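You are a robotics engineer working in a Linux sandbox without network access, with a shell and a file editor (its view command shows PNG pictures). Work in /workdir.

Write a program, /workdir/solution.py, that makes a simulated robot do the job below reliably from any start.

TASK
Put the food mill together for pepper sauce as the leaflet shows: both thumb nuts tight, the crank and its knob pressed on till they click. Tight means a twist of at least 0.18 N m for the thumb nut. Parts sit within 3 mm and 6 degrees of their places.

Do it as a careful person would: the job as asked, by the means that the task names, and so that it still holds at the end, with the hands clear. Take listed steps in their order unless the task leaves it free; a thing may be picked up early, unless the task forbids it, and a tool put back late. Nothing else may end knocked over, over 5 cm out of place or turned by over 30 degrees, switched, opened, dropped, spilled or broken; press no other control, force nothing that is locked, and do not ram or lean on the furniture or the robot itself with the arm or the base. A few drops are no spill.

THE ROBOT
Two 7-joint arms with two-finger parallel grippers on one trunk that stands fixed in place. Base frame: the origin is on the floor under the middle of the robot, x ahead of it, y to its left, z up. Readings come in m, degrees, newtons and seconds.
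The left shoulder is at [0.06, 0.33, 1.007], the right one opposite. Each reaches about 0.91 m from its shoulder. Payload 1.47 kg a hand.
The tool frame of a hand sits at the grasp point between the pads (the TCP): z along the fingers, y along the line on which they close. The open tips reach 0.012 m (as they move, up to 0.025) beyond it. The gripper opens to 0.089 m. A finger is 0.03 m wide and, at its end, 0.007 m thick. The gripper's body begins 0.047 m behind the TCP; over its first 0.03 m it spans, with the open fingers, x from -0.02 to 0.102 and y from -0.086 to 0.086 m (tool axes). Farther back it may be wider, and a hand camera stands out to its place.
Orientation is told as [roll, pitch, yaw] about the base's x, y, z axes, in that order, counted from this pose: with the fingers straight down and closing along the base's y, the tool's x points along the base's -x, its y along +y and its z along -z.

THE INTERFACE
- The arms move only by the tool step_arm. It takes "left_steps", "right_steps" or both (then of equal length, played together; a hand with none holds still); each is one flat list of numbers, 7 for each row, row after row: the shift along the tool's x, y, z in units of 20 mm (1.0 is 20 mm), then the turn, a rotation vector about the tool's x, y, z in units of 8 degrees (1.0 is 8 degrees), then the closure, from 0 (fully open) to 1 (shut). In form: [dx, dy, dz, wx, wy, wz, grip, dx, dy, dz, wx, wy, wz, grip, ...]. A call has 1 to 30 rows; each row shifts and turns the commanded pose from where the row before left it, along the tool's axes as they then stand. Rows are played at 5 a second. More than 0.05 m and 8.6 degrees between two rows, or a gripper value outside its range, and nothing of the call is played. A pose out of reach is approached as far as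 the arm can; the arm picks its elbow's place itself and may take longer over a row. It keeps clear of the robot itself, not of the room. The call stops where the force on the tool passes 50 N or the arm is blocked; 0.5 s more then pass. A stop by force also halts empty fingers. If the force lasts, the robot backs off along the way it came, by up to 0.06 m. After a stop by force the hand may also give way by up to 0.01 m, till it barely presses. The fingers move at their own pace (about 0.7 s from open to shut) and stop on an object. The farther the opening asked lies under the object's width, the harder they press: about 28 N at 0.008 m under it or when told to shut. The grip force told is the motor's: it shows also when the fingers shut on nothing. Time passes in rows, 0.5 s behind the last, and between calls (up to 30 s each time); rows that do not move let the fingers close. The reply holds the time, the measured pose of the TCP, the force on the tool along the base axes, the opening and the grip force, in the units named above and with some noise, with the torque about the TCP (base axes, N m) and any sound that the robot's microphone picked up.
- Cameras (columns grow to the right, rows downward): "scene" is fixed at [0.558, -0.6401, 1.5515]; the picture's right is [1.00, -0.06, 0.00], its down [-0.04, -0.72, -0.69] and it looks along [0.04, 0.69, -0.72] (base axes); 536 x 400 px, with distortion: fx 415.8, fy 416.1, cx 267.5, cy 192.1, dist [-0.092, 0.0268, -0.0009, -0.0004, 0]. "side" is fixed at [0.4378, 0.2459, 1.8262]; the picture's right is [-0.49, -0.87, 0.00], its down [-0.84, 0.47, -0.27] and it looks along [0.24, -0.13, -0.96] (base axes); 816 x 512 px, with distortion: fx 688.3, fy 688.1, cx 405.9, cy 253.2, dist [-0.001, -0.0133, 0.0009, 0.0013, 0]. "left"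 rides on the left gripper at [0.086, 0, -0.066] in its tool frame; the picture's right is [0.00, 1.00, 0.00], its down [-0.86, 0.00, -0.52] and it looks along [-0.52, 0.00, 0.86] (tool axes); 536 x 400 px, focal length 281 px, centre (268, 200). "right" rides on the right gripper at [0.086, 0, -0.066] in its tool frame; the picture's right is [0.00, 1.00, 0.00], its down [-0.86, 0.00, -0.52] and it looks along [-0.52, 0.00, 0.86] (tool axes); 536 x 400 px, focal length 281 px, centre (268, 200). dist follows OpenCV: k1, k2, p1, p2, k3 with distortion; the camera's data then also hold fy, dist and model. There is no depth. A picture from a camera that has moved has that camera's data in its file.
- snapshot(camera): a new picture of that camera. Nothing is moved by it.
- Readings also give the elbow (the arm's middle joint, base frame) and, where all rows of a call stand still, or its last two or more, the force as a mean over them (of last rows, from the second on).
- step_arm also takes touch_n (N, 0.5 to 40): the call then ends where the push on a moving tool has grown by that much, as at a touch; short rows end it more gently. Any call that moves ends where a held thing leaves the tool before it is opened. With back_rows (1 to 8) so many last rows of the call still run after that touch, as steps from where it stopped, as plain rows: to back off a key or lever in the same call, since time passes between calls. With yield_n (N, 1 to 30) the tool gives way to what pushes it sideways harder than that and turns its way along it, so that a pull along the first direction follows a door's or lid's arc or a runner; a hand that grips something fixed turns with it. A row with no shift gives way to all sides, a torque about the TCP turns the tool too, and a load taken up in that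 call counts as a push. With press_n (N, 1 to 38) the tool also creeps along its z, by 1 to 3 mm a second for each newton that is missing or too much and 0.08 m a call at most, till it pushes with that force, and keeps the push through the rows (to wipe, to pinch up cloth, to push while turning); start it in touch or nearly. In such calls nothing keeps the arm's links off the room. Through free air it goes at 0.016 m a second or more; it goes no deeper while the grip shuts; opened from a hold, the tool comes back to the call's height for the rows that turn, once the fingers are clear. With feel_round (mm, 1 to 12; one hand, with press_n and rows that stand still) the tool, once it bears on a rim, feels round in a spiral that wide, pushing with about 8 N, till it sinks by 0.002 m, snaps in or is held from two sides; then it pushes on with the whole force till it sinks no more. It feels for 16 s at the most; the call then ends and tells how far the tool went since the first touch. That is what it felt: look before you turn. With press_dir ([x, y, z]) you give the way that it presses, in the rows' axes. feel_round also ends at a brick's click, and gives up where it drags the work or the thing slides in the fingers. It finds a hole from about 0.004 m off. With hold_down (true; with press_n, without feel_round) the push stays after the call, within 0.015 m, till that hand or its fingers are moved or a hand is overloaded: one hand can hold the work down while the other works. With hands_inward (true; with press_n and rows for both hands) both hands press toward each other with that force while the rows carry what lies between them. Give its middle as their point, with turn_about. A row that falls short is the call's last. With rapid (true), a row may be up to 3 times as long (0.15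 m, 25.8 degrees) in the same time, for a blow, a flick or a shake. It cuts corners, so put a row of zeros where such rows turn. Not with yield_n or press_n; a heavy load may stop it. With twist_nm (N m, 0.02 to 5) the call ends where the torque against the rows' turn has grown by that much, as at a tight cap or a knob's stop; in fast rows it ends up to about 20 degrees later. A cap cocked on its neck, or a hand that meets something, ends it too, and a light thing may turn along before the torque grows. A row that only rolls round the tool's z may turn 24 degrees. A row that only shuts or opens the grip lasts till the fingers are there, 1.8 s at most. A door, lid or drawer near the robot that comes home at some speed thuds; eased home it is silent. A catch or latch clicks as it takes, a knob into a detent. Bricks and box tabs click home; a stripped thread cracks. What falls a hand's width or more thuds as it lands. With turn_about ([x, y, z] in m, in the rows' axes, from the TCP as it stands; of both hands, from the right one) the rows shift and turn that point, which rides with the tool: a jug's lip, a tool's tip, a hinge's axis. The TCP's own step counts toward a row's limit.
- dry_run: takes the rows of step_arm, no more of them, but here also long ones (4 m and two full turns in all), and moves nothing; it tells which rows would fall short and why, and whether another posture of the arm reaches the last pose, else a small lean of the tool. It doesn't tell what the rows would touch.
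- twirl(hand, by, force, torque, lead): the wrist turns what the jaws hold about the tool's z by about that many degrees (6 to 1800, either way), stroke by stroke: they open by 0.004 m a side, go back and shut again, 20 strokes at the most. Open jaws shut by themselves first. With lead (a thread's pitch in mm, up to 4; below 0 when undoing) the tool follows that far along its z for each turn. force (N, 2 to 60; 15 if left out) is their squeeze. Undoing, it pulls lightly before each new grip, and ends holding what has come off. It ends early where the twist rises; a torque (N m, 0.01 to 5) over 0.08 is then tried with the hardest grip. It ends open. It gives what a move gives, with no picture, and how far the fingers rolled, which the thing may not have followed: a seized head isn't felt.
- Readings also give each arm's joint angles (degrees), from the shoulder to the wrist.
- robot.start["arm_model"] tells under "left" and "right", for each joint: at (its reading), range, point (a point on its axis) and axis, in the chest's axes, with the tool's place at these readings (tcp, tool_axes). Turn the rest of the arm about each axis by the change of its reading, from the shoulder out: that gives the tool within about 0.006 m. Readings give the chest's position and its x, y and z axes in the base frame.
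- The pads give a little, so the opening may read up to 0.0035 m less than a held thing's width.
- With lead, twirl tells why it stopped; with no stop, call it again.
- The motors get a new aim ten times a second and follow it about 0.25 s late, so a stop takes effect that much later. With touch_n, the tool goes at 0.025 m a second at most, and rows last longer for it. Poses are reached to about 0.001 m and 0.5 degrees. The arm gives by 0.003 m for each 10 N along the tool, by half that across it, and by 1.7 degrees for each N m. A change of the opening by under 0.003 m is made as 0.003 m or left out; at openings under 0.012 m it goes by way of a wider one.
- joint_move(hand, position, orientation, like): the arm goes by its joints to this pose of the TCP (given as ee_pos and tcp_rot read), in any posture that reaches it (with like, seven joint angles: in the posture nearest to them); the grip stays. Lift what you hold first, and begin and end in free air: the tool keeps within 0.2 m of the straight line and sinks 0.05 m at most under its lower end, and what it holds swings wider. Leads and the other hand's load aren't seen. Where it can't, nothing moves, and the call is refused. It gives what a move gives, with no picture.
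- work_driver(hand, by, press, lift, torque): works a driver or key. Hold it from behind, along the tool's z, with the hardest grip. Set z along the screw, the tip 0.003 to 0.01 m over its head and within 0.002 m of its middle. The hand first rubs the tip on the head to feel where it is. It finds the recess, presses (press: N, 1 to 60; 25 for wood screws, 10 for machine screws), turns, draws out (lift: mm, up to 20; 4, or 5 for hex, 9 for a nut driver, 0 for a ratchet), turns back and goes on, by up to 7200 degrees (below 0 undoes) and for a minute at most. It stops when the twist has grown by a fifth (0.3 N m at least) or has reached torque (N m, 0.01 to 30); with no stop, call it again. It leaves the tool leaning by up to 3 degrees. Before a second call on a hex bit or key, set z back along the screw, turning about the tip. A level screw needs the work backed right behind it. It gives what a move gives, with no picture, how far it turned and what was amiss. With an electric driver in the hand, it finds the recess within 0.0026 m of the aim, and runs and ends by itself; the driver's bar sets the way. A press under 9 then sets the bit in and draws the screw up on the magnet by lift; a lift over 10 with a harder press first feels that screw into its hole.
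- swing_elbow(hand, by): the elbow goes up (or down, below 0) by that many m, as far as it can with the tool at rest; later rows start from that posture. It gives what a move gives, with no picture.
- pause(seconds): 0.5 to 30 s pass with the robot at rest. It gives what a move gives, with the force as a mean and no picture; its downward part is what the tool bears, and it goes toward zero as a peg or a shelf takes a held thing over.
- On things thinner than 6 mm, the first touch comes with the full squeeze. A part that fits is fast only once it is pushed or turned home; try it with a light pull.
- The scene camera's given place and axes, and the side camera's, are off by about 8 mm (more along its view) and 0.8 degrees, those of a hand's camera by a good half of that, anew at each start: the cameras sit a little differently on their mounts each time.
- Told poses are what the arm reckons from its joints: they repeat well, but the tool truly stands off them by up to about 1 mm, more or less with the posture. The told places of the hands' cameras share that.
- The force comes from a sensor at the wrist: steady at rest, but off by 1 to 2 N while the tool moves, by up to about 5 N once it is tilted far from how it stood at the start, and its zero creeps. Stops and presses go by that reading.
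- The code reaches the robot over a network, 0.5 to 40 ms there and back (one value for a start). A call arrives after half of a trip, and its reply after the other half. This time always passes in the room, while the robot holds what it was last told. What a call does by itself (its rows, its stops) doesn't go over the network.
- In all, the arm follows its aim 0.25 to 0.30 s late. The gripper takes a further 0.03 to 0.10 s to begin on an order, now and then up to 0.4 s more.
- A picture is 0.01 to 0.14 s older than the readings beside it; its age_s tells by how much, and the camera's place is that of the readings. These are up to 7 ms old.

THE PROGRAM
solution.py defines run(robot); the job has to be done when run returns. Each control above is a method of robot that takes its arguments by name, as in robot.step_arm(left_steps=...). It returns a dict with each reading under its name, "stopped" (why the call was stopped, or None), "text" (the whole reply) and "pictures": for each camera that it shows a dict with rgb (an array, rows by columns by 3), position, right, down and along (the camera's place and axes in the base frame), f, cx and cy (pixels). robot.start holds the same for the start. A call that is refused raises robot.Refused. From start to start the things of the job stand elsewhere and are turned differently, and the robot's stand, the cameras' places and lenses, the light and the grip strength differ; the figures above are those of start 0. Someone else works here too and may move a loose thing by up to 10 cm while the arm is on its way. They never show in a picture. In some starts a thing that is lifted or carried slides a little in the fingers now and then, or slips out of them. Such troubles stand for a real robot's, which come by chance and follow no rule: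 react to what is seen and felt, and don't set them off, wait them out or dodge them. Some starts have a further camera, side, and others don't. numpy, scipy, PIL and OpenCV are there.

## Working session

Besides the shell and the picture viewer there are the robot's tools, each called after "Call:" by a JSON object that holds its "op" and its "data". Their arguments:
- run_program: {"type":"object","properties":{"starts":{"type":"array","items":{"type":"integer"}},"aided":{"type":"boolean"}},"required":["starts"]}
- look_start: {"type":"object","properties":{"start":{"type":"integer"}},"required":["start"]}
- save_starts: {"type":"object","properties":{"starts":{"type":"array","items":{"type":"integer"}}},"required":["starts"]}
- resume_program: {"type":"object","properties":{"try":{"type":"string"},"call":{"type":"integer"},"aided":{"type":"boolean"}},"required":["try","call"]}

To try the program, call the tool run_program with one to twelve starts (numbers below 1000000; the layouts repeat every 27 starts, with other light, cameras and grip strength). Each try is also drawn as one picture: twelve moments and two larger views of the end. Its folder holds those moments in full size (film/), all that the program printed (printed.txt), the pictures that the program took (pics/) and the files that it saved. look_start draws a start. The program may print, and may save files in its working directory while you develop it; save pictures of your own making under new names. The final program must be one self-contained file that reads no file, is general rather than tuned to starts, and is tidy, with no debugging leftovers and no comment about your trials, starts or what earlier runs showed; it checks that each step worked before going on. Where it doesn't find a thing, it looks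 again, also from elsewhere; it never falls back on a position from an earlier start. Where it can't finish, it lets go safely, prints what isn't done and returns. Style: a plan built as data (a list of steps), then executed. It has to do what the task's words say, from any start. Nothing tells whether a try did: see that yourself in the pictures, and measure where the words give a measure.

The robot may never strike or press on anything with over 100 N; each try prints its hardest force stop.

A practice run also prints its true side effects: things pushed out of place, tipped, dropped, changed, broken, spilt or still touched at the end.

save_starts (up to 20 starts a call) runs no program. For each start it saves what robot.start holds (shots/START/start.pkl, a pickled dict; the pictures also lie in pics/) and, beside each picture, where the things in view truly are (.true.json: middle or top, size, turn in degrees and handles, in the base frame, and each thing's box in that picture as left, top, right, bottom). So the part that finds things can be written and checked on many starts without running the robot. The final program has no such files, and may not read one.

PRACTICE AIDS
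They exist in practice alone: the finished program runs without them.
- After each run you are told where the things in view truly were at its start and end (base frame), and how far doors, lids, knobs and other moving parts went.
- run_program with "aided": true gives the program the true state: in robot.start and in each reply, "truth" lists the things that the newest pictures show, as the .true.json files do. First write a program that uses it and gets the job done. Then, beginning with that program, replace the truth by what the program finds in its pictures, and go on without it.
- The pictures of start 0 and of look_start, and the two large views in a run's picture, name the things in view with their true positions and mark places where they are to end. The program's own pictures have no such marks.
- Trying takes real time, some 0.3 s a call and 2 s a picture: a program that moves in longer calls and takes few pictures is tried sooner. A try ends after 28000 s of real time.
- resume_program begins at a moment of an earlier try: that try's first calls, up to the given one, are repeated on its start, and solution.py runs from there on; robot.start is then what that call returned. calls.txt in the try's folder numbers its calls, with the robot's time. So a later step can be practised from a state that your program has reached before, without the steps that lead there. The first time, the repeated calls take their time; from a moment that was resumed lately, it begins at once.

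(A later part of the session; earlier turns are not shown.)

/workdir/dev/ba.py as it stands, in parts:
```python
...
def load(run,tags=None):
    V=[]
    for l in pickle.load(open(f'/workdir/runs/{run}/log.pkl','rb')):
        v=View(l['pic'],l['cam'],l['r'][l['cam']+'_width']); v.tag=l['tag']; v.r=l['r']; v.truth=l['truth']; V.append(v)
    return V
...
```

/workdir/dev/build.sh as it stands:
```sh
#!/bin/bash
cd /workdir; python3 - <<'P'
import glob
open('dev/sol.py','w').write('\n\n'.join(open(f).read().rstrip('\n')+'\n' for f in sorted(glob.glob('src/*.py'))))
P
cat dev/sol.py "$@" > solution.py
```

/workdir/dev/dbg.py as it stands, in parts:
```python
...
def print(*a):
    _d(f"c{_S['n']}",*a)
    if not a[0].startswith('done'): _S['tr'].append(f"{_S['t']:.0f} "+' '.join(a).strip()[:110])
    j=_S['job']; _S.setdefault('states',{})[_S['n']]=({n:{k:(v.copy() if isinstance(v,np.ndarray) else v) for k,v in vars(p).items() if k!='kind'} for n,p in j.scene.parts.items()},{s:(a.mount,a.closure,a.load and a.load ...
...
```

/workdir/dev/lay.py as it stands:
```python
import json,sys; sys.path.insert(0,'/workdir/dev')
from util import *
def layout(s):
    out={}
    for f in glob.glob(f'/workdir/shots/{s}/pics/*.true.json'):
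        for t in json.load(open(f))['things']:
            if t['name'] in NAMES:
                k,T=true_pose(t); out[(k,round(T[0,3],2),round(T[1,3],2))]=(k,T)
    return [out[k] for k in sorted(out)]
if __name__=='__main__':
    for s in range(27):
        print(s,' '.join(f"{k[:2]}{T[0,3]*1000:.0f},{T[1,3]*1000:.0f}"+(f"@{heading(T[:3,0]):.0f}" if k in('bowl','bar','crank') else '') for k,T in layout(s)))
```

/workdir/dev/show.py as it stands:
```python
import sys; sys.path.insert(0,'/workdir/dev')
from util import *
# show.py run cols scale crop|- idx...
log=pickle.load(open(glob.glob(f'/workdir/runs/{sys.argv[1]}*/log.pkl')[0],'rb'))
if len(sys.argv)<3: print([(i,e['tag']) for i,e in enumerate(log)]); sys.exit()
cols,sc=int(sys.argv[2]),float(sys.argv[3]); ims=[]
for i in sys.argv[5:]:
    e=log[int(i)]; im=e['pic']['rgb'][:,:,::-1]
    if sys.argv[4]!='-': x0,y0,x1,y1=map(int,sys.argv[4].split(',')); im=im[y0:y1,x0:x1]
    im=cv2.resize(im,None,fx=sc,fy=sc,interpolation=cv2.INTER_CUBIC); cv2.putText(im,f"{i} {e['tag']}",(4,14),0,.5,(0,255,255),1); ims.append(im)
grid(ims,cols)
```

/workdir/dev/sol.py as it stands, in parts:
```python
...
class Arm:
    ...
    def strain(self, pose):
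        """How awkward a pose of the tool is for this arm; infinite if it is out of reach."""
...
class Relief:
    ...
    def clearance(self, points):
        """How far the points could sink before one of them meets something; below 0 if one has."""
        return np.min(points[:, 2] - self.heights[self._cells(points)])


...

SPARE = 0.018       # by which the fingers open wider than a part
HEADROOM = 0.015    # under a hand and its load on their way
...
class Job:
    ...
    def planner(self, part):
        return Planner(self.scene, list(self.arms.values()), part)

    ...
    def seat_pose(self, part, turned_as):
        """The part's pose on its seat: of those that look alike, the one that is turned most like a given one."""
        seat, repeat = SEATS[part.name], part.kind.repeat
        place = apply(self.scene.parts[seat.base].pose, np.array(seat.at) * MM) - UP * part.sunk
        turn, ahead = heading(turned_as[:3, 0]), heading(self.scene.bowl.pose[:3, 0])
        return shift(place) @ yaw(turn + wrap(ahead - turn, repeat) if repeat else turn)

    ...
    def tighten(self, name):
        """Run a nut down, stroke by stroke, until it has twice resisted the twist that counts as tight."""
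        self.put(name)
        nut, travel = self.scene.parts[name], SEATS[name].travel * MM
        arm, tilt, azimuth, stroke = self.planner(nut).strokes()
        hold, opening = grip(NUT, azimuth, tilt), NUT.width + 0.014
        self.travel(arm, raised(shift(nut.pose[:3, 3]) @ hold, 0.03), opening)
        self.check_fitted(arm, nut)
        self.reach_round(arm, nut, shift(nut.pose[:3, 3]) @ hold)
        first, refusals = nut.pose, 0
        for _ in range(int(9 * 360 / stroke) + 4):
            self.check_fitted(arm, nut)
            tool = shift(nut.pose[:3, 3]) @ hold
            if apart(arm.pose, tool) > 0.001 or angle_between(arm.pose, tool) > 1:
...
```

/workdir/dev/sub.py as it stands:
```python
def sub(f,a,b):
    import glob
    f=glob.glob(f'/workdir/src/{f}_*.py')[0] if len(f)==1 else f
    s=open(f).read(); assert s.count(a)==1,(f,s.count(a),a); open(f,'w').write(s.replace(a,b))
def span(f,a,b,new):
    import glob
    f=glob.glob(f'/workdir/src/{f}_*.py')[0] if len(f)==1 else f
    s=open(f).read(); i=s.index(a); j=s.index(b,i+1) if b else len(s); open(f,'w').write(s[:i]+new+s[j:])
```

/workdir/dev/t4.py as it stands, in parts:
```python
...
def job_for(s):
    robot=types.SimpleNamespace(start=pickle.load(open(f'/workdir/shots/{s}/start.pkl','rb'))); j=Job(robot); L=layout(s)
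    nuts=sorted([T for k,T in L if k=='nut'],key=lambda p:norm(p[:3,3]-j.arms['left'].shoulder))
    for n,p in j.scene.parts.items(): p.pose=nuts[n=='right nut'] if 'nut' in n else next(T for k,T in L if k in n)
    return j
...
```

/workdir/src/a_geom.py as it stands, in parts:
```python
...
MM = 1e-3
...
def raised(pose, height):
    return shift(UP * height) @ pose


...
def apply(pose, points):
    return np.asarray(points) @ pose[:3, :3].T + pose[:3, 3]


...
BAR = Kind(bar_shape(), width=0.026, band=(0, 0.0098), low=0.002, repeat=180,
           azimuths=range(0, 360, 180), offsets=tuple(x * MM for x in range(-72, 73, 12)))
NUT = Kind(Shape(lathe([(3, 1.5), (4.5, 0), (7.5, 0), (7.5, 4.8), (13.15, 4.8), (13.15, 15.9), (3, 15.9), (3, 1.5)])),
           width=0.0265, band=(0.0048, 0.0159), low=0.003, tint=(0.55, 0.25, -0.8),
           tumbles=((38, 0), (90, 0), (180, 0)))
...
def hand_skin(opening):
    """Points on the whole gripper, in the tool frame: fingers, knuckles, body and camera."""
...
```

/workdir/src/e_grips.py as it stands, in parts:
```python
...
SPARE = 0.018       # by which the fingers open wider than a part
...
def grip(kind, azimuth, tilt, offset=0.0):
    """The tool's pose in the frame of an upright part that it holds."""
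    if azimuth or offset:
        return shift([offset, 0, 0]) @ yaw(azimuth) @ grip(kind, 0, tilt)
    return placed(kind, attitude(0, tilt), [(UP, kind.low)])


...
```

```bash
cd /workdir/dev; python3 - <<'P'
from t4 import *
for s in (5,25,9):
  j=job_for(s)
  for n in('sieve disc','paddle','sleeve'):
    p=j.scene.parts[n]; p.pose=j.seat_pose(p,p.pose); p.fitted=True
  p=j.scene.parts['cross bar']; pl=j.planner(p); goal=j.seat_pose(p,p.pose)
  print(s,np.round((p.pose-goal)[:2,3],3))
  for tilt in (0,10,20,30,40):
    row=[]
    for off in range(-96,97,12):
        tool=p.pose@grip(BAR,0,tilt,off*MM)
        c=[pl.tight.clearance(apply(tool,hand_skin(BAR.width+sp))) for sp in (SPARE,.01)]
        row.append(f"{off}:"+''.join(a.side[0] for a in j.arms.values() if max(a.strain(tool),a.strain(raised(tool,.195)))<np.inf)+''.join('+' if x>=0 else '-' for x in c))
    print(tilt,*row)
P
grep -n "def grip" -A14 /tmp/src_v1/e_grips.py | head -40; grep -n "def cost" -A14 /tmp/src_v1/e_grips.py; grep -n "Relief(" /tmp/src_v1/e_grips.py
```

```text
5 [ 0.02 -0.15]
0 -96:rl-+ -84:rl-+ -72:rl-- -60:r-- -48:r-- -36:r-- -24:r-- -12:r-- 0:r-- 12:-- 24:-- 36:++ 48:++ 60:++ 72:++ 84:++ 96:++
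10 -96:rl++ -84:rl-+ -72:rl-- -60:rl-- -48:rl-- -36:rl-- -24:rl-- -12:r-- 0:r-- 12:r-- 24:r-- 36:r-- 48:-- 60:++ 72:++ 84:++ 96:++
20 -96:rl++ -84:rl-+ -72:rl-+ -60:rl-- -48:rl-- -36:rl-- -24:rl-- -12:rl-- 0:rl-- 12:rl-- 24:rl-- 36:r-- 48:r-- 60:r-- 72:r-- 84:r++ 96:++
30 -96:++ -84:l++ -72:l-+ -60:l-+ -48:l-- -36:l-- -24:l-- -12:l-- 0:l-- 12:rl-- 24:rl-- 36:rl-- 48:rl-- 60:rl-- 72:rl-- 84:r-- 96:r--
40 -96:++ -84:++ -72:++ -60:-+ -48:-- -36:-- -24:-- -12:-- 0:-- 12:-- 24:-- 36:-- 48:l-- 60:l-- 72:l-- 84:l-- 96:l--
25 [ 0.02 -0.15]
0 -96:rl++ -84:rl-+ -72:r-- -60:r-- -48:r-- -36:r-- -24:r-- -12:r-- 0:-- 12:-- 24:-- 36:-+ 48:++ 60:++ 72:++ 84:++ 96:++
10 -96:rl++ -84:rl-+ -72:rl-- -60:rl-- -48:rl-- -36:rl-- -24:r-- -12:r-- 0:r-- 12:r-- 24:r-- 36:-- 48:-- 60:++ 72:++ 84:++ 96:++
20 -96:rl++ -84:rl++ -72:rl-+ -60:rl-- -48:rl-- -36:rl-- -24:rl-- -12:rl-- 0:rl-- 12:rl-- 24:r-- 36:r-- 48:r-- 60:r-- 72:r-- 84:++ 96:++
30 -96:l++ -84:l++ -72:l++ -60:l-+ -48:l-- -36:l-- -24:l-- -12:l-- 0:l-- 12:rl-- 24:rl-- 36:rl-- 48:rl-- 60:rl-- 72:r-- 84:r-- 96:r--
40 -96:++ -84:++ -72:++ -60:-+ -48:-+ -36:-- -24:-- -12:-- 0:-- 12:l-- 24:l-- 36:l-- 48:l-- 60:l-- 72:l-- 84:l-- 96:l--
9 [ 0.03 -0.17]
0 -96:rl++ -84:r-- -72:r-- -60:r-- -48:r-- -36:r-- -24:-- -12:-- 0:++ 12:++ 24:++ 36:++ 48:++ 60:++ 72:++ 84:++ 96:++
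10 -96:rl++ -84:rl-- -72:rl-- -60:rl-- -48:rl-- -36:r-- -24:r-- -12:r-- 0:r-- 12:r++ 24:++ 36:++ 48:++ 60:++ 72:++ 84:++ 96:++
20 -96:rl++ -84:rl++ -72:rl-- -60:rl-- -48:rl-- -36:rl-- -24:rl-- -12:rl-- 0:r-- 12:r-- 24:r++ 36:r++ 48:r++ 60:r++ 72:++ 84:++ 96:++
30 -96:++ -84:l++ -72:l++ -60:l-- -48:l-- -36:rl-- -24:rl-- -12:rl-- 0:rl-- 12:rl-- 24:rl-- 36:rl-- 48:r++ 60:r++ 72:r++ 84:r++ 96:r++
40 -96:++ -84:++ -72:++ -60:++ -48:-- -36:-- -24:-- -12:-- 0:-- 12:-- 24:-- 36:l-- 48:l-- 60:l++ 72:l++ 84:rl++ 96:r++
9:def grip(kind, azimuth, tilt, offset=0.0):
10-    """The tool's pose in the frame of a part that it holds."""
11-    tool = attitude(azimuth, tilt) @ shift([0, 0, 0.008 - tip_reach(kind.width)])
12-    lowest = apply(tool, finger_shape(kind.width).corners)[:, 2].min()
13-    return shift([offset, 0, kind.low - lowest]) @ tool
14-
15-
16-def poke(azimuth, tilt):
17-    """The tool's pose when the lowest spot of its shut fingers is at the origin."""
18-    corners = apply(attitude(azimuth, tilt), finger_shape(0.0).corners)
19-    return shift(-corners[corners[:, 2] < corners[:, 2].min() + 0.3 * MM].mean(0)) @ attitude(azimuth, tilt)
20-
21-
22-@dataclass
23-class Carry:
--
48:    def grip_cost(self, arm, pose, hold):
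49-        return self.cost(arm, pose @ hold, self.kind.width + SPARE, pose[2, 3])
50-
51-    def carry(self, start, goal, twist=0):
52-        """The best way to take the part from start to goal and to twist it there, if there is one."""
53-        kind, options = self.kind, []
54-        for arm, tilt, offset in itertools.product(self.arms, TILTS, kind.offsets):
55-            picks = {a: self.grip_cost(arm, start, grip(kind, a, tilt, offset)) for a in kind.azimuths}
56-            for a in sorted(picks, key=picks.get)[:len(picks) if kind.repeat else 1]:
57-                hold = grip(kind, a, tilt, offset)
58-                for turn in range(0, 360, kind.repeat or 15) if picks[a] < np.inf else ():
59-                    end = goal @ yaw(turn)
60-                    put = max(self.grip_cost(arm, end @ yaw(-t), hold) for t in {0, twist})
61-                    ease = abs(tilt - 20) / 15 + abs(offset) / 0.015 + angle_between(start, end) / 120
62-                    options.append(Carry(picks[a] + put + ease, arm, hold, end))
38:    def cost(self, arm, tool, opening, foot):
39-        """Of bringing the tool down to a pose from above; foot is the height of what it carries there."""
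40-        strain = max(arm.strain(tool), arm.strain(raised(tool, max(self.ceiling - foot, 0.02))))
41-        if strain == np.inf:
42-            return strain
43-        hand = apply(tool, hand_skin(opening))
44-        if not self.tight.below(hand).all():
45-            return np.inf
46-        return strain + 2 * (not self.roomy.below(hand).all())
47-
48-    def grip_cost(self, arm, pose, hold):
49-        return self.cost(arm, pose @ hold, self.kind.width + SPARE, pose[2, 3])
50-
51-    def carry(self, start, goal, twist=0):
52-        """The best way to take the part from start to goal and to twist it there, if there is one."""
35:        self.tight, self.roomy, self.wide = (Relief(scene.known(but=part), m) for m in (0.004, 0.010, 0.030))
```

```bash
cd /workdir/dev; python3 - <<'P'
from sub import *
sub('a','range(-72, 73, 12)','range(-96, 97, 12)')
sub('e','SPARE = 0.018 ','SPARE = 0.014 ')
sub('f','hold, opening = grip(NUT, azimuth, tilt), NUT.width + 0.014','hold, opening = grip(NUT, azimuth, tilt), NUT.width + SPARE')
P
cd ..; bash dev/build.sh dev/dbg.py; cd dev; python3 t4.py | awk '{print $1,$5,$7,$9,$NF} /FAIL/{print "FAIL"}' | paste - - -; cat lay.py | head -30
```

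```text
0 l20:-2>-92o-3c3 [l0,240] [r20,150] 1s	1 l15:-2>-89o-40c5 [l0,240] [r15,120] 1s	2 r20:2>89o-51c6 [l0,240] [r0,240] 1s
3 l15:6>-88o8c2 [l0,240] [r20,120] 1s	4 r20:7>85o-51c6 [l0,240] [r0,240] 1s	5 l20:-3>-86o-87c9 [l0,240] [r15,150] 1s
6 r15:6>83o-64c6 [l0,240] [r0,240] 1s	7 l25:6>-88o8c3 [l0,240] [l25,120] 1s	8 r20:1>92o45c6 [l0,240] [r0,240] 1s
9 r25:-6>88o-76c8 [l0,240] [l15,150] 1s	10 l15:2>-86o-40c5 [l0,240] [r10,150] 1s	11 r20:6>91o21c4 [l0,240] [r0,240] 1s
12 r25:-7>87o-64c7 [l0,240] [r10,150] 1s	13 r20:6>88o-27c4 [l0,240] [r0,240] 1s	14 l30:-8>-96o-41c7 [l0,240] [l15,120] 1s
15 r25:-2>91o44c6 [l0,240] [r0,240] 1s	16 r20:-1>99o33c8 [l0,240] [r0,240] 1s	17 l20:0>-90o-63c7 [l0,240] [r15,120] 1s
18 l25:0>-81o8c3 [l0,240] [r10,150] 1s	19 l15:-4>-83o8c2 [l0,240] [r10,150] 1s	20 l25:2>-86o-40c6 [l0,240] [l0,240] 1s
21 l15:3>-91o8c2 [l0,240] [l15,150] 1s	22 l30:-1>-90o7c4 [l5,150] [r30,120] 1s	23 l25:2>-83o8c3 [l0,240] [r10,150] 1s
24 l25:-2>-91o8c5 [l10,150] [l35,120] 1s	25 l20:0>-85o-87c9 [l0,240] [r20,150] 1s	26 l20:-1>-96o-15c4 [l0,240] [l0,240] 1s
import json,sys; sys.path.insert(0,'/workdir/dev')
from util import *
def layout(s):
    out={}
    for f in glob.glob(f'/workdir/shots/{s}/pics/*.true.json'):
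        for t in json.load(open(f))['things']:
            if t['name'] in NAMES:
                k,T=true_pose(t); out[(k,round(T[0,3],2),round(T[1,3],2))]=(k,T)
    return [out[k] for k in sorted(out)]
if __name__=='__main__':
    for s in range(27):
        print(s,' '.join(f"{k[:2]}{T[0,3]*1000:.0f},{T[1,3]*1000:.0f}"+(f"@{heading(T[:3,0]):.0f}" if k in('bowl','bar','crank') else '') for k,T in layout(s)))
```

Call:
{"op": "run_program", "data": {"starts": [5,3,8,9,16,17], "aided": true}}

```text
start 5: the program ran to its end; ended at 557 s after 339 calls; force stops 0; side effects: none; picture: runs/019_start5/film.png
truly, at the start (base frame, m): food mill bowl middle [0.721, 0.091, 0.815], turned -86.0 degrees; sieve disc middle [0.612, 0.294, 0.751], turned -177.0 degrees; mill paddle middle [0.746, 0.32, 0.799], turned -106.0 degrees; spacer sleeve middle [0.686, 0.409, 0.751], turned 146.0 degrees; cross bar middle [0.689, -0.063, 0.748], turned -3.0 degrees; thumb nut middle [0.558, -0.143, 0.748], turned -151.0 degrees; thumb nut middle [0.578, -0.238, 0.748], turned 168.0 degrees; mill crank middle [0.652, -0.206, 0.751], turned -81.0 degrees; crank knob middle [0.823, -0.173, 0.759], turned -177.0 degrees
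truly, at the end (base frame, m): food mill bowl middle [0.723, 0.079, 0.815], turned -93.0 degrees; sieve disc middle [0.675, 0.081, 0.811], turned 177.0 degrees; mill paddle middle [0.675, 0.081, 0.861], turned -92.0 degrees; spacer sleeve middle [0.675, 0.082, 0.858], turned 140.0 degrees; cross bar middle [0.674, 0.081, 0.879], turned -92.0 degrees; thumb nut middle [0.678, 0.177, 0.889], turned -126.0 degrees; thumb nut middle [0.669, -0.015, 0.889], turned -179.0 degrees; mill crank middle [0.673, 0.051, 0.915], turned -93.0 degrees; crank knob middle [0.672, 0.018, 0.929], turned -177.0 degrees; rubber bung middle [0.618, 0.549, 0.753], turned 180.0 degrees; gift box left front ear middle [0.57, -0.551, 0.741], turned to -0.0 degrees (shut 90.0, open 0.0); gift box left inner wall middle [0.649, -0.479, 0.741], turned to -0.0 degrees (shut 90.0, open 0.0); gift box left wall top middle [0.649, -0.51, 0.741], turned to -0.0 degrees (shut 90.0, open 0.0); gift box left outer wall middle [0.649, -0.541, 0.741], turned to -0.0 degrees (shut 90.0, open 0.0); jar lid middle [0.598, 0.659, 0.757], turned 180.0 degrees; airlock cap middle [0.713, 0.564, 0.748], turned 180.0 degrees
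truly, parts that move: gift box left front ear turns from 90 (shut) to 0 (open) degrees: -0 at the start, -0 to -0 on the way, -0 at the end; gift box left inner wall turns from 90 (shut) to 0 (open) degrees: -0 at the start, -0 to -0 on the way, -0 at the end; gift box left wall top turns from 90 (shut) to 0 (open) degrees: -0 at the start, -0 to -0 on the way, -0 at the end; gift box left outer wall turns from 90 (shut) to 0 (open) degrees: -0 at the start, -0 to -0 on the way, -0 at the end; gift box front wall turns from 90 (shut) to 0 (open) degrees: 0 at the start, 0 to 0 on the way, 0 at the end; gift box left back ear turns from 90 (shut) to 0 (open) degrees: 0 at the start, 0 to 0 on the way, 0 at the end; gift box left lid wing turns from 90 (shut) to 0 (open) degrees: 0 at the start, 0 to 0 on the way, 0 at the end
557 The food mill is put together. cpu 55s

start 3: the program ran to its end; ended at 603 s after 364 calls; force stops 0; side effects: none; picture: runs/019_start3/film.png
truly, at the start (base frame, m): food mill bowl middle [0.742, 0.098, 0.815], turned -88.0 degrees; sieve disc middle [0.57, 0.299, 0.751], turned -178.0 degrees; mill paddle middle [0.763, 0.324, 0.799], turned -61.0 degrees; spacer sleeve middle [0.666, 0.33, 0.751], turned 173.0 degrees; cross bar middle [0.64, -0.064, 0.748], turned 6.0 degrees; thumb nut middle [0.558, -0.146, 0.748], turned -162.0 degrees; thumb nut middle [0.662, -0.221, 0.748], turned 178.0 degrees; mill crank middle [0.61, -0.176, 0.751], turned -90.0 degrees; crank knob middle [0.707, -0.168, 0.759], turned -171.0 degrees
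truly, at the end (base frame, m): food mill bowl middle [0.737, 0.098, 0.815], turned -90.0 degrees; sieve disc middle [0.688, 0.096, 0.811], turned -180.0 degrees; mill paddle middle [0.688, 0.097, 0.861], turned -90.0 degrees; spacer sleeve middle [0.688, 0.097, 0.858], turned 171.0 degrees; cross bar middle [0.689, 0.097, 0.879], turned -90.0 degrees; thumb nut middle [0.687, 0.193, 0.889], turned -163.0 degrees; thumb nut middle [0.688, 0.001, 0.889], turned -169.0 degrees; mill crank middle [0.688, 0.066, 0.915], turned -90.0 degrees; crank knob middle [0.688, 0.033, 0.929], turned -157.0 degrees; rubber bung middle [0.618, 0.549, 0.753], turned 180.0 degrees; gift box left front ear middle [0.57, -0.551, 0.741], turned to -0.0 degrees (shut 90.0, open 0.0); gift box left inner wall middle [0.649, -0.479, 0.741], turned to -0.0 degrees (shut 90.0, open 0.0); gift box left wall top middle [0.649, -0.51, 0.741], turned to -0.0 degrees (shut 90.0, open 0.0); gift box left outer wall middle [0.649, -0.541, 0.741], turned to -0.0 degrees (shut 90.0, open 0.0); jar lid middle [0.598, 0.659, 0.757], turned 180.0 degrees; airlock cap middle [0.713, 0.564, 0.748], turned 180.0 degrees
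truly, parts that move: gift box left front ear turns from 90 (shut) to 0 (open) degrees: -0 at the start, -0 to -0 on the way, -0 at the end; gift box left inner wall turns from 90 (shut) to 0 (open) degrees: -0 at the start, -0 to -0 on the way, -0 at the end; gift box left wall top turns from 90 (shut) to 0 (open) degrees: -0 at the start, -0 to -0 on the way, -0 at the end; gift box left outer wall turns from 90 (shut) to 0 (open) degrees: -0 at the start, -0 to -0 on the way, -0 at the end; gift box front wall turns from 90 (shut) to 0 (open) degrees: 0 at the start, 0 to 0 on the way, 0 at the end; gift box left back ear turns from 90 (shut) to 0 (open) degrees: 0 at the start, 0 to 0 on the way, 0 at the end; gift box left lid wing turns from 90 (shut) to 0 (open) degrees: 0 at the start, 0 to 0 on the way, 0 at the end
603 The food mill is put together. cpu 58s

start 8: the program ran to its end; ended at 512 s after 327 calls; force stops 0; side effects: none; picture: runs/019_start8/film.png
truly, at the start (base frame, m): food mill bowl middle [0.691, 0.083, 0.815], turned -88.0 degrees; sieve disc middle [0.588, 0.283, 0.751], turned 178.0 degrees; mill paddle middle [0.77, 0.317, 0.799], turned -92.0 degrees; spacer sleeve middle [0.681, 0.289, 0.751], turned -159.0 degrees; cross bar middle [0.711, -0.079, 0.748], turned 1.0 degrees; thumb nut middle [0.609, -0.127, 0.748], turned 176.0 degrees; thumb nut middle [0.578, -0.212, 0.748], turned 175.0 degrees; mill crank middle [0.648, -0.2, 0.751], turned -72.0 degrees; crank knob middle [0.722, -0.188, 0.759], turned -153.0 degrees
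truly, at the end (base frame, m): food mill bowl middle [0.689, 0.084, 0.815], turned -87.0 degrees; sieve disc middle [0.641, 0.082, 0.811], turned 171.0 degrees; mill paddle middle [0.641, 0.083, 0.861], turned -87.0 degrees; spacer sleeve middle [0.641, 0.082, 0.858], turned -159.0 degrees; cross bar middle [0.641, 0.083, 0.879], turned 93.0 degrees; thumb nut middle [0.635, 0.178, 0.889], turned -152.0 degrees; thumb nut middle [0.645, -0.014, 0.889], turned -170.0 degrees; mill crank middle [0.643, 0.052, 0.915], turned -87.0 degrees; crank knob middle [0.645, 0.019, 0.929], turned -153.0 degrees; gift box left front ear middle [0.57, -0.551, 0.741], turned to -0.0 degrees (shut 90.0, open 0.0); rubber bung middle [0.618, 0.549, 0.753], turned 180.0 degrees; gift box left inner wall middle [0.649, -0.479, 0.741], turned to -0.0 degrees (shut 90.0, open 0.0); gift box left wall top middle [0.649, -0.51, 0.741], turned to -0.0 degrees (shut 90.0, open 0.0); gift box left outer wall middle [0.649, -0.541, 0.741], turned to -0.0 degrees (shut 90.0, open 0.0); jar lid middle [0.598, 0.659, 0.757], turned 180.0 degrees; airlock cap middle [0.713, 0.564, 0.748], turned 180.0 degrees
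truly, parts that move: gift box left front ear turns from 90 (shut) to 0 (open) degrees: -0 at the start, -0 to -0 on the way, -0 at the end; gift box left inner wall turns from 90 (shut) to 0 (open) degrees: -0 at the start, -0 to -0 on the way, -0 at the end; gift box left wall top turns from 90 (shut) to 0 (open) degrees: -0 at the start, -0 to -0 on the way, -0 at the end; gift box left outer wall turns from 90 (shut) to 0 (open) degrees: -0 at the start, -0 to -0 on the way, -0 at the end; gift box front wall turns from 90 (shut) to 0 (open) degrees: 0 at the start, 0 to 0 on the way, 0 at the end; gift box left back ear turns from 90 (shut) to 0 (open) degrees: 0 at the start, 0 to 0 on the way, 0 at the end; gift box left lid wing turns from 90 (shut) to 0 (open) degrees: 0 at the start, 0 to 0 on the way, 0 at the end
148 trouble: the cross bar can't be put on as it lies in the fingers
512 The food mill is put together. cpu 57s

start 9: the program ran to its end; ended at 635 s after 377 calls; force stops 0; side effects: none; picture: runs/019_start9/film.png
truly, at the start (base frame, m): food mill bowl middle [0.734, 0.104, 0.815], turned -92.0 degrees; sieve disc middle [0.595, 0.294, 0.751], turned 180.0 degrees; mill paddle middle [0.75, 0.308, 0.799], turned -62.0 degrees; spacer sleeve middle [0.641, 0.41, 0.751], turned 150.0 degrees; cross bar middle [0.72, -0.064, 0.748], turned -6.0 degrees; thumb nut middle [0.542, -0.005, 0.748], turned 175.0 degrees; thumb nut middle [0.533, -0.109, 0.748], turned 177.0 degrees; mill crank middle [0.665, -0.218, 0.751], turned -81.0 degrees; crank knob middle [0.734, -0.158, 0.759], turned -165.0 degrees
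truly, at the end (base frame, m): food mill bowl middle [0.727, 0.104, 0.815], turned -95.0 degrees; sieve disc middle [0.679, 0.109, 0.811], turned 177.0 degrees; mill paddle middle [0.678, 0.109, 0.861], turned -97.0 degrees; spacer sleeve middle [0.679, 0.109, 0.858], turned 129.0 degrees; cross bar middle [0.679, 0.109, 0.879], turned -94.0 degrees; thumb nut middle [0.686, 0.204, 0.889], turned -176.0 degrees; thumb nut middle [0.67, 0.013, 0.889], turned 175.0 degrees; mill crank middle [0.675, 0.078, 0.915], turned -95.0 degrees; crank knob middle [0.672, 0.045, 0.929], turned -171.0 degrees; rubber bung middle [0.618, 0.549, 0.753], turned 180.0 degrees; gift box left front ear middle [0.57, -0.551, 0.741], turned to -0.0 degrees (shut 90.0, open 0.0); gift box left inner wall middle [0.649, -0.479, 0.741], turned to -0.0 degrees (shut 90.0, open 0.0); gift box left wall top middle [0.649, -0.51, 0.741], turned to -0.0 degrees (shut 90.0, open 0.0); gift box left outer wall middle [0.649, -0.541, 0.741], turned to -0.0 degrees (shut 90.0, open 0.0); jar lid middle [0.598, 0.659, 0.757], turned 180.0 degrees; airlock cap middle [0.713, 0.564, 0.748], turned 180.0 degrees
truly, parts that move: gift box left front ear turns from 90 (shut) to 0 (open) degrees: -0 at the start, -0 to -0 on the way, -0 at the end; gift box left inner wall turns from 90 (shut) to 0 (open) degrees: -0 at the start, -0 to -0 on the way, -0 at the end; gift box left wall top turns from 90 (shut) to 0 (open) degrees: -0 at the start, -0 to -0 on the way, -0 at the end; gift box left outer wall turns from 90 (shut) to 0 (open) degrees: -0 at the start, -0 to -0 on the way, -0 at the end; gift box front wall turns from 90 (shut) to 0 (open) degrees: 0 at the start, 0 to 0 on the way, 0 at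 the end; gift box left back ear turns from 90 (shut) to 0 (open) degrees: 0 at the start, 0 to 0 on the way, 0 at the end
507 trouble: the crank slipped out of the fingers
578 trouble: the knob isn't where it was
635 The food mill is put together. cpu 67s

start 16: the program ran to its end; ended at 484 s after 309 calls; force stops 0; side effects: none; picture: runs/019_start16/film.png
truly, at the start (base frame, m): food mill bowl middle [0.689, 0.098, 0.815], turned -81.0 degrees; sieve disc middle [0.576, 0.307, 0.751], turned 179.0 degrees; mill paddle middle [0.757, 0.319, 0.799], turned -73.0 degrees; spacer sleeve middle [0.69, 0.429, 0.751], turned 177.0 degrees; cross bar middle [0.706, -0.075, 0.748], turned -1.0 degrees; thumb nut middle [0.563, -0.143, 0.748], turned 156.0 degrees; thumb nut middle [0.695, -0.26, 0.748], turned 170.0 degrees; mill crank middle [0.649, -0.161, 0.751], turned -74.0 degrees; crank knob middle [0.815, -0.172, 0.759], turned 150.0 degrees
truly, at the end (base frame, m): food mill bowl middle [0.689, 0.094, 0.815], turned -83.0 degrees; sieve disc middle [0.641, 0.089, 0.811], turned 176.0 degrees; mill paddle middle [0.641, 0.089, 0.861], turned -83.0 degrees; spacer sleeve middle [0.641, 0.089, 0.858], turned 160.0 degrees; cross bar middle [0.641, 0.088, 0.879], turned 97.0 degrees; thumb nut middle [0.628, 0.184, 0.889], turned -175.0 degrees; thumb nut middle [0.652, -0.007, 0.889], turned 162.0 degrees; mill crank middle [0.645, 0.058, 0.915], turned -83.0 degrees; crank knob middle [0.649, 0.025, 0.929], turned 149.0 degrees; rubber bung middle [0.618, 0.549, 0.753], turned -180.0 degrees; gift box left front ear middle [0.571, -0.55, 0.741], turned to -0.0 degrees (shut 90.0, open 0.0); gift box left inner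 wall middle [0.649, -0.479, 0.741], turned to -0.0 degrees (shut 90.0, open 0.0); gift box left wall top middle [0.649, -0.51, 0.741], turned to -0.0 degrees (shut 90.0, open 0.0); gift box left outer wall middle [0.649, -0.541, 0.741], turned to -0.0 degrees (shut 90.0, open 0.0); jar lid middle [0.598, 0.659, 0.757], turned -180.0 degrees; airlock cap middle [0.713, 0.564, 0.748], turned 180.0 degrees
truly, parts that move: gift box left front ear turns from 90 (shut) to 0 (open) degrees: -0 at the start, -0 to -0 on the way, -0 at the end; gift box left inner wall turns from 90 (shut) to 0 (open) degrees: -0 at the start, -0 to -0 on the way, -0 at the end; gift box left wall top turns from 90 (shut) to 0 (open) degrees: -0 at the start, -0 to -0 on the way, -0 at the end; gift box left outer wall turns from 90 (shut) to 0 (open) degrees: -0 at the start, -0 to -0 on the way, -0 at the end; gift box front wall turns from 90 (shut) to 0 (open) degrees: 0 at the start, 0 to 0 on the way, 0 at the end; gift box left back ear turns from 90 (shut) to 0 (open) degrees: 0 at the start, 0 to 0 on the way, 0 at the end; gift box left lid wing turns from 90 (shut) to 0 (open) degrees: 0 at the start, 0 to 0 on the way, 0 at the end
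484 The food mill is put together. cpu 54s

start 17: the program ran to its end; ended at 717 s after 414 calls; force stops 0; side effects: none; picture: runs/019_start17/film.png
truly, at the start (base frame, m): food mill bowl middle [0.745, 0.093, 0.815], turned -90.0 degrees; sieve disc middle [0.594, 0.283, 0.751], turned 178.0 degrees; mill paddle middle [0.76, 0.295, 0.799], turned -107.0 degrees; spacer sleeve middle [0.749, 0.405, 0.751], turned 151.0 degrees; cross bar middle [0.7, -0.056, 0.748], turned 0.0 degrees; thumb nut middle [0.543, -0.09, 0.748], turned 171.0 degrees; thumb nut middle [0.551, -0.225, 0.748], turned 167.0 degrees; mill crank middle [0.649, -0.206, 0.751], turned -94.0 degrees; crank knob middle [0.73, -0.143, 0.759], turned 163.0 degrees
truly, at the end (base frame, m): food mill bowl middle [0.74, 0.085, 0.815], turned -96.0 degrees; sieve disc middle [0.692, 0.089, 0.811], turned 173.0 degrees; mill paddle middle [0.692, 0.089, 0.861], turned -95.0 degrees; spacer sleeve middle [0.691, 0.089, 0.858], turned 173.0 degrees; cross bar middle [0.692, 0.09, 0.879], turned -96.0 degrees; thumb nut middle [0.7, 0.185, 0.889], turned -164.0 degrees; thumb nut middle [0.681, -0.006, 0.889], turned 119.0 degrees; mill crank middle [0.635, -0.06, 0.751], turned -111.0 degrees; crank knob middle [0.73, -0.143, 0.759], turned 163.0 degrees; gift box left front ear middle [0.57, -0.551, 0.741], turned to -0.0 degrees (shut 90.0, open 0.0); rubber bung middle [0.618, 0.549, 0.753], turned 180.0 degrees; gift box left inner wall middle [0.649, -0.479, 0.741], turned to -0.0 degrees (shut 90.0, open 0.0); gift box left wall top middle [0.649, -0.51, 0.741], turned to -0.0 degrees (shut 90.0, open 0.0); gift box left outer wall middle [0.649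, -0.541, 0.741], turned to -0.0 degrees (shut 90.0, open 0.0); jar lid middle [0.598, 0.659, 0.757], turned 180.0 degrees; airlock cap middle [0.713, 0.564, 0.748], turned 180.0 degrees
truly, parts that move: gift box left front ear turns from 90 (shut) to 0 (open) degrees: -0 at the start, -0 to -0 on the way, -0 at the end; gift box left inner wall turns from 90 (shut) to 0 (open) degrees: -0 at the start, -0 to -0 on the way, -0 at the end; gift box left wall top turns from 90 (shut) to 0 (open) degrees: -0 at the start, -0 to -0 on the way, -0 at the end; gift box left outer wall turns from 90 (shut) to 0 (open) degrees: -0 at the start, -0 to -0 on the way, -0 at the end; gift box front wall turns from 90 (shut) to 0 (open) degrees: 0 at the start, 0 to 0 on the way, 0 at the end; gift box left back ear turns from 90 (shut) to 0 (open) degrees: 0 at the start, 0 to 0 on the way, 0 at the end
622 trouble: no hand gets at the crank where it lies
636 trouble: no hand gets at the crank where it lies
644 trouble: no hand gets at the crank where it lies
652 trouble: no hand gets at the crank where it lies
659 trouble: no hand gets at the crank where it lies
667 trouble: no hand gets at the crank where it lies
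675 trouble: no hand gets at the crank where it lies
683 trouble: no hand gets at the crank where it lies
691 trouble: no hand gets at the crank where it lies
699 trouble: no hand gets at the crank where it lies
706 trouble: no hand gets at the crank where it lies
717 not done: put the crank on the shaft; press the crank till it clicks; put the knob on the crank; press the kno cpu 123s
```

```bash
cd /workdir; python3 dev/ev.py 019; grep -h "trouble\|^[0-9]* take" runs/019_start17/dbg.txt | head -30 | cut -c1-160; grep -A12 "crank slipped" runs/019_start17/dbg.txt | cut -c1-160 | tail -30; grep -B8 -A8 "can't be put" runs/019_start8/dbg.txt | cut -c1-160
```

```text
019_start16 484 c308 The food mill is put together. | spot:0.8(addle) oose:0.69(crank) held:0.72( disc) mill:0.73(bowl) tted:0.72(crank)
    past seat l:14 r:48
019_start17 717 c413 not done: put the crank on the  | spot:0.75(addle) oose:0.6(crank) held:0.46( disc) mill:0.58(bowl) tted:0.69(s bar)
    past seat l:14 r:45
019_start3 603 c363 The food mill is put together. | spot:0.85(crank) oose:0.78(crank) held:0.62( disc) mill:0.65(bowl) tted:0.72( disc)
    past seat l:14 r:16
019_start5 557 c338 The food mill is put together. | spot:0.8(crank) oose:0.75(crank) held:0.73(t nut) mill:0.71(bowl) tted:0.67(crank)
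    past seat l:13 r:14
019_start8 512 c326 The food mill is put together. | spot:0.77(addle) oose:0.6(addle) held:0.67(crank) mill:0.7(bowl) tted:0.76(t nut)
    past seat l:14 r:16
019_start9 635 c376 The food mill is put together. | spot:0.68(crank) oose:0.7(crank) held:0.64( disc) mill:0.62(bowl) tted:0.71(knob)
    past seat l:14 r:8
23 take sieve disc left tilt15>15 az0>0 from[595 283 740] to[698 93 800] lean0>0 cost0.1
77 take paddle left tilt15>15 az-17>-0 from[761 295 740] to[698 94 802] lean0>0 cost0.3
100 take sleeve left tilt15>15 az0>0 from[750 406 740] to[699 94 847] lean0>0 cost0.1
112 c55   trouble: the sleeve slipped out of the fingers
118 take sleeve left tilt15>15 az0>0 from[755 370 740] to[699 94 847] lean0>0 cost0.1
146 take cross bar left tilt25>25 az0>-90 from[700 -57 740] to[697 94 871] lean0>0 cost7.1
170 take left nut left tilt15>15 az-45>-0 from[544 -91 740] to[696 189 887] lean0>0 cost0.6
293 take right nut right tilt15>15 az30>45 from[551 -225 740] to[693 2 887] lean0>0 cost0.5
337 c204   trouble: the bowl isn't where it was
346 c206   trouble: the right nut slipped out of the fingers
352 take right nut right tilt15>15 az30>45 from[700 -90 740] to[693 0 886] lean0>0 cost0.3
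587 take crank left tilt30>30 az-36>-33 from[652 -176 740] to[693 92 904] lean0>0 cost1.1
611 c359   trouble: the crank slipped out of the fingers
622 c366   trouble: no hand gets at the crank where it lies
636 c373   trouble: no hand gets at the crank where it lies
644 c377   trouble: no hand gets at the crank where it lies
652 c381   trouble: no hand gets at the crank where it lies
659 c385   trouble: no hand gets at the crank where it lies
667 c389   trouble: no hand gets at the crank where it lies
675 c393   trouble: no hand gets at the crank where it lies
683 c397   trouble: no hand gets at the crank where it lies
691 c401   trouble: no hand gets at the crank where it lies
699 c405   trouble: no hand gets at the crank where it lies
706 c409   trouble: no hand gets at the crank where it lies
611 c359   trouble: the crank slipped out of the fingers
622   v81 spot crank q0.80/1.00 e[0.6 -0.1 0.4] a0.2 3.3s
622 c366   trouble: no hand gets at the crank where it lies
636   v82 spot crank q0.85/0.60 e[251.8 120.9 -1.6] a105.1 lean90.0/0 4.3s
636 c373   trouble: no hand gets at the crank where it lies
644   v83 spot crank q0.82/0.60 e[252.4 120.8 -1.6] a105.1 lean90.0/0 4.4s
644 c377   trouble: no hand gets at the crank where it lies
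652   v84 spot crank q0.81/0.60 e[251.9 121.1 -1.6] a105.0 lean90.0/0 3.9s
652 c381   trouble: no hand gets at the crank where it lies
659   v85 spot crank q0.82/0.60 e[251.6 121.1 -1.6] a105.0 lean90.0/0 4.1s
659 c385   trouble: no hand gets at the crank where it lies
667   v86 spot crank q0.84/0.60 e[251.7 121.3 -1.6] a105.2 lean90.0/0 4.4s
667 c389   trouble: no hand gets at the crank where it lies
125 c63 done: put the sleeve on the shaft
125 take cross bar right tilt20>20 az1>92 from[712 -79 740] to[642 82 870] lean0>0 cost5.9
136   v20 track_loose cross bar q0.90/0.76 e[0.9 0.0 0.4] a0.2 0.3s
140   c71 r {'touch_n': 6} [751.5 -77.6 771.1] F [-0.1 0.1 0.3] Mz -0.02 w 0.0395 0.1
146   v21 track_held cross bar q0.96/0.46 e[-0.3 -0.0 -0.5] a-0.4 lean1.7/2 0.2s
146   v21 track_mill bowl q0.80/0.48 e[-0.8 0.5 -0.5] a0.5 0.2s
148   v22 track_held cross bar q0.94/0.46 e[0.4 0.0 0.2] a-0.4 lean0.1/1 0.2s
148   v22 track_mill bowl q0.79/0.49 e[-0.8 0.4 -0.5] a0.5 0.2s
148 c76   trouble: the cross bar can't be put on as it lies in the fingers
157   c79 r {'touch_n': 4} [779.5 -203.0 771.6] F [-0.5 0.4 0.4] Mz -0.05 w 0.026 27.9 stopped in row 6 (right hand): touch
159   v23 track_loose cross bar q0.90/0.75 e[0.7 0.7 0.3] a-0.5 0.2s
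162 take cross bar right tilt25>25 az63>93 from[761 -239 740] to[642 81 871] lean0>0 cost2.6
166   v24 track_loose cross bar q0.90/0.85 e[0.9 0.6 0.3] a-0.5 0.2s
169   c89 r {'touch_n': 6} [761.4 -238.6 771.0] F [-0.5 0.4 -0.4] Mz -0.06 w 0.04 0.0
176   v25 track_held cross bar q0.89/0.57 e[0.3 0.5 -0.7] a0.1 0.2s
176   v25 track_mill bowl q0.82/0.42 e[-0.8 0.7 -0.4] a0.7 0.2s
178   v26 track_held cross bar q0.88/0.57 e[-0.4 0.3 -0.1] a-0.3 0.2s
```

```bash
cd /workdir; grep -B16 "done: tighten the right" runs/019_start9/dbg.txt | grep -v track_mill | cut -c1-150; grep -B8 -A6 "bowl isn't" runs/019_start17/dbg.txt | cut -c1-150;  grep -B9 "done: start the right" runs/019_start16/dbg.txt | cut -c1-150; cd dev; python3 - <<'P'
import pickle,numpy as np
for r in (9,16):
  log=pickle.load(open(f'/workdir/runs/019_start{r}/log.pkl','rb')); out=[]
  for i,v in enumerate(log):
    T=v['truth']; b=[t for t in T if t['name']=='food mill bowl']; n=[t for t in T if t['name']=='thumb nut' and t['centre'][1]<.1 and t['centre'][2]>.87]
    if b and n: out.append(f"{v['tag'].split()[1]}:{n[0]['centre'][2]*1000:.0f},{n[0]['yaw']:.0f},{b[0]['yaw']:.0f}")
  print(r,*out)
P
python3 show.py 019_start17 2 1.3 - 81 82 47 48
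```

```text
440   v59 track_fitted right nut q0.80/1.00 e[0.6 0.3 -0.3] 0.0s
447   c256 l {'twist_nm': 0.21} [677.0 5.7 913.1] F [-3.7 -1.1 1.9] Mz 0.03 w 0.026 27.8
453   v60 track_fitted right nut q0.81/1.00 e[0.4 0.6 -0.8] 0.1s
460   c262 l {'twist_nm': 0.21} [677.0 5.1 912.1] F [-2.8 -2.7 1.0] Mz 0.03 w 0.026 27.5
465   v61 track_fitted right nut q0.83/1.00 e[0.9 -0.3 -0.2] 0.1s
472   c268 l {'twist_nm': 0.19999999999999998} [676.7 5.2 912.4] F [-1.2 -3.0 -0.1] Mz 0.01 w 0.026 27.9
477   v62 track_fitted right nut q0.79/1.00 e[0.2 -0.0 -0.6] 0.1s
480   c273 l {'twist_nm': 0.19999999999999998} [683.4 12.8 912.2] F [0.1 0.4 0.7] Mz -0.17 w 0.026 27.7 stopped in row 5 (left hand): twist
482   v63 track_fitted right nut q0.78/1.00 e[0.6 1.0 -0.7] 0.1s
484   c278 l {'twist_nm': 0.18} [682.8 15.1 913.0] F [-0.5 1.2 0.3] Mz -0.06 w 0.0265 27.5 stopped in row 2 (left hand): twist
485   v64 track_fitted right nut q0.79/1.00 e[0.6 0.3 -0.7] 0.1s
492 c286 done: tighten the right thumb nut
314   v48 track_held right nut q0.80/0.66 e[-0.4 0.1 -0.1] 0.1s
314   v48 track_mill bowl q-1.00/-1.00  0.0s
316   v49 track_held right nut q0.80/0.67 e[0.1 -0.2 -0.4] 0.1s
316   v49 track_mill bowl q0.39/0.18 e[-0.4 0.7 -0.3] a-2.0 0.2s
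316   v49 spot_mill bowl q0.28/0.49 e[-43.3 49.4 -0.2] a87.2 4.9s
325   v50 spot_mill bowl q0.07/0.70 e[137.8 -84.9 -0.3] a26.1 3.4s
331   v51 spot_mill bowl q0.05/0.58 e[10.3 -95.1 -0.3] a34.2 2.8s
337   v52 spot_mill bowl q0.60/0.90 e[-0.9 0.3 -0.9] a-0.2 3.8s
337 c204   trouble: the bowl isn't where it was
346   c206 r {} [704.4 -88.2 789.2] F [0.2 0.2 0.2] Mz 0.01 w 0.0 19.9 stopped in row 6 (right hand): the held thing left the tool
346 c206   trouble: the right nut slipped out of the fingers
352   v53 spot right nut q0.98/1.00 e[0.5 -0.8 -0.1] 1.8s
352 take right nut right tilt15>15 az30>45 from[700 -90 740] to[693 0 886] lean0>0 cost0.3
359   v54 track_loose right nut q0.98/1.00 e[-0.1 -0.7 -0.1] 2.9s
365   c217 r {'touch_n': 6} [702.4 -88.0 770.6] F [0.0 -0.2 0.0] Mz 0.02 w 0.0408 0.1
302   v43 track_mill bowl q0.87/0.26 e[-0.8 -0.5 -0.5] a-0.1 0.2s
304   v44 track_held right nut q0.76/0.67 e[0.5 -0.3 -0.8] 0.1s
304   v44 track_mill bowl q0.90/0.24 e[-0.7 -0.5 -0.4] a-0.1 0.2s
306   c181 r {'touch_n': 4} [657.6 0.1 919.1] F [0.7 0.3 -3.0] Mz 0.02 w 0.026 28.3 stopped in row 4 (right hand): touch
306   v45 track_held right nut q0.82/0.66 e[-0.2 0.0 -0.3] lean0.9/0 0.1s
306   v45 track_mill bowl q0.88/0.25 e[-1.0 0.3 -0.5] a-0.6 0.2s
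308   c183 r {'twist_nm': 0.21} [658.9 -4.2 920.0] F [0.2 -2.2 -2.6] Mz 0.05 w 0.026 27.9
310   v46 track_mill bowl q0.75/0.40 e[-0.9 -0.1 -0.6] a0.3 0.2s
310   v46 track_fitted right nut q0.85/1.00 e[0.4 0.0 -0.6] 0.0s
310 c186 done: start the right thumb nut
9 c176:914,-168,-92 c178:906,-168,-92 c180:895,-168,-92 c184:895,146,-92 c188:895,146,-92 c192:895,146,-92 c197:894,-3,-92 c203:894,-153,-92 c208:894,58,-92 c214:893,-92,-92 c220:893,119,-92 c225:892,-30,-92 c231:892,180,-92 c236:891,29,-92 c242:891,-121,-92 c247:891,89,-92 c253:890,-61,-92 c259:890,149,-92 c265:889,-1,-92 c271:889,-151,-92 c276:889,-173,-92 c281:889,-176,-92 c291:889,175,-95 c300:889,175,-95 c304:889,175,-95 c309:889,175,-95 c311:889,175,-95 c313:889,175,-95 c316:889,175,-95 c321:889,175,-95 c335:889,175,-95 c340:889,175,-95 c344:889,175,-95 c351:889,175,-95 c353:889,175,-95 c355:889,175,-95 c358:889,175,-95 c360:889,175,-95 c368:889,175,-95 c375:889,175,-95
16 c177:913,-145,-82 c180:905,-145,-82 c182:895,-149,-82 c186:895,165,-82 c189:895,165,-82 c193:895,165,-82 c198:894,-75,-82 c203:894,45,-82 c209:893,165,-82 c215:892,-76,-82 c221:892,44,-82 c227:891,164,-82 c232:890,-76,-82 c238:890,43,-82 c244:889,168,-82 c250:889,163,-82 c258:889,162,-83 c263:889,162,-83 c265:889,162,-83 c267:889,162,-83 c270:889,162,-83 c272:889,162,-83 c284:889,162,-83 c289:889,162,-83 c291:889,162,-83 c293:889,162,-83 c296:889,162,-83 c298:889,162,-83 c307:889,162,-83
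```

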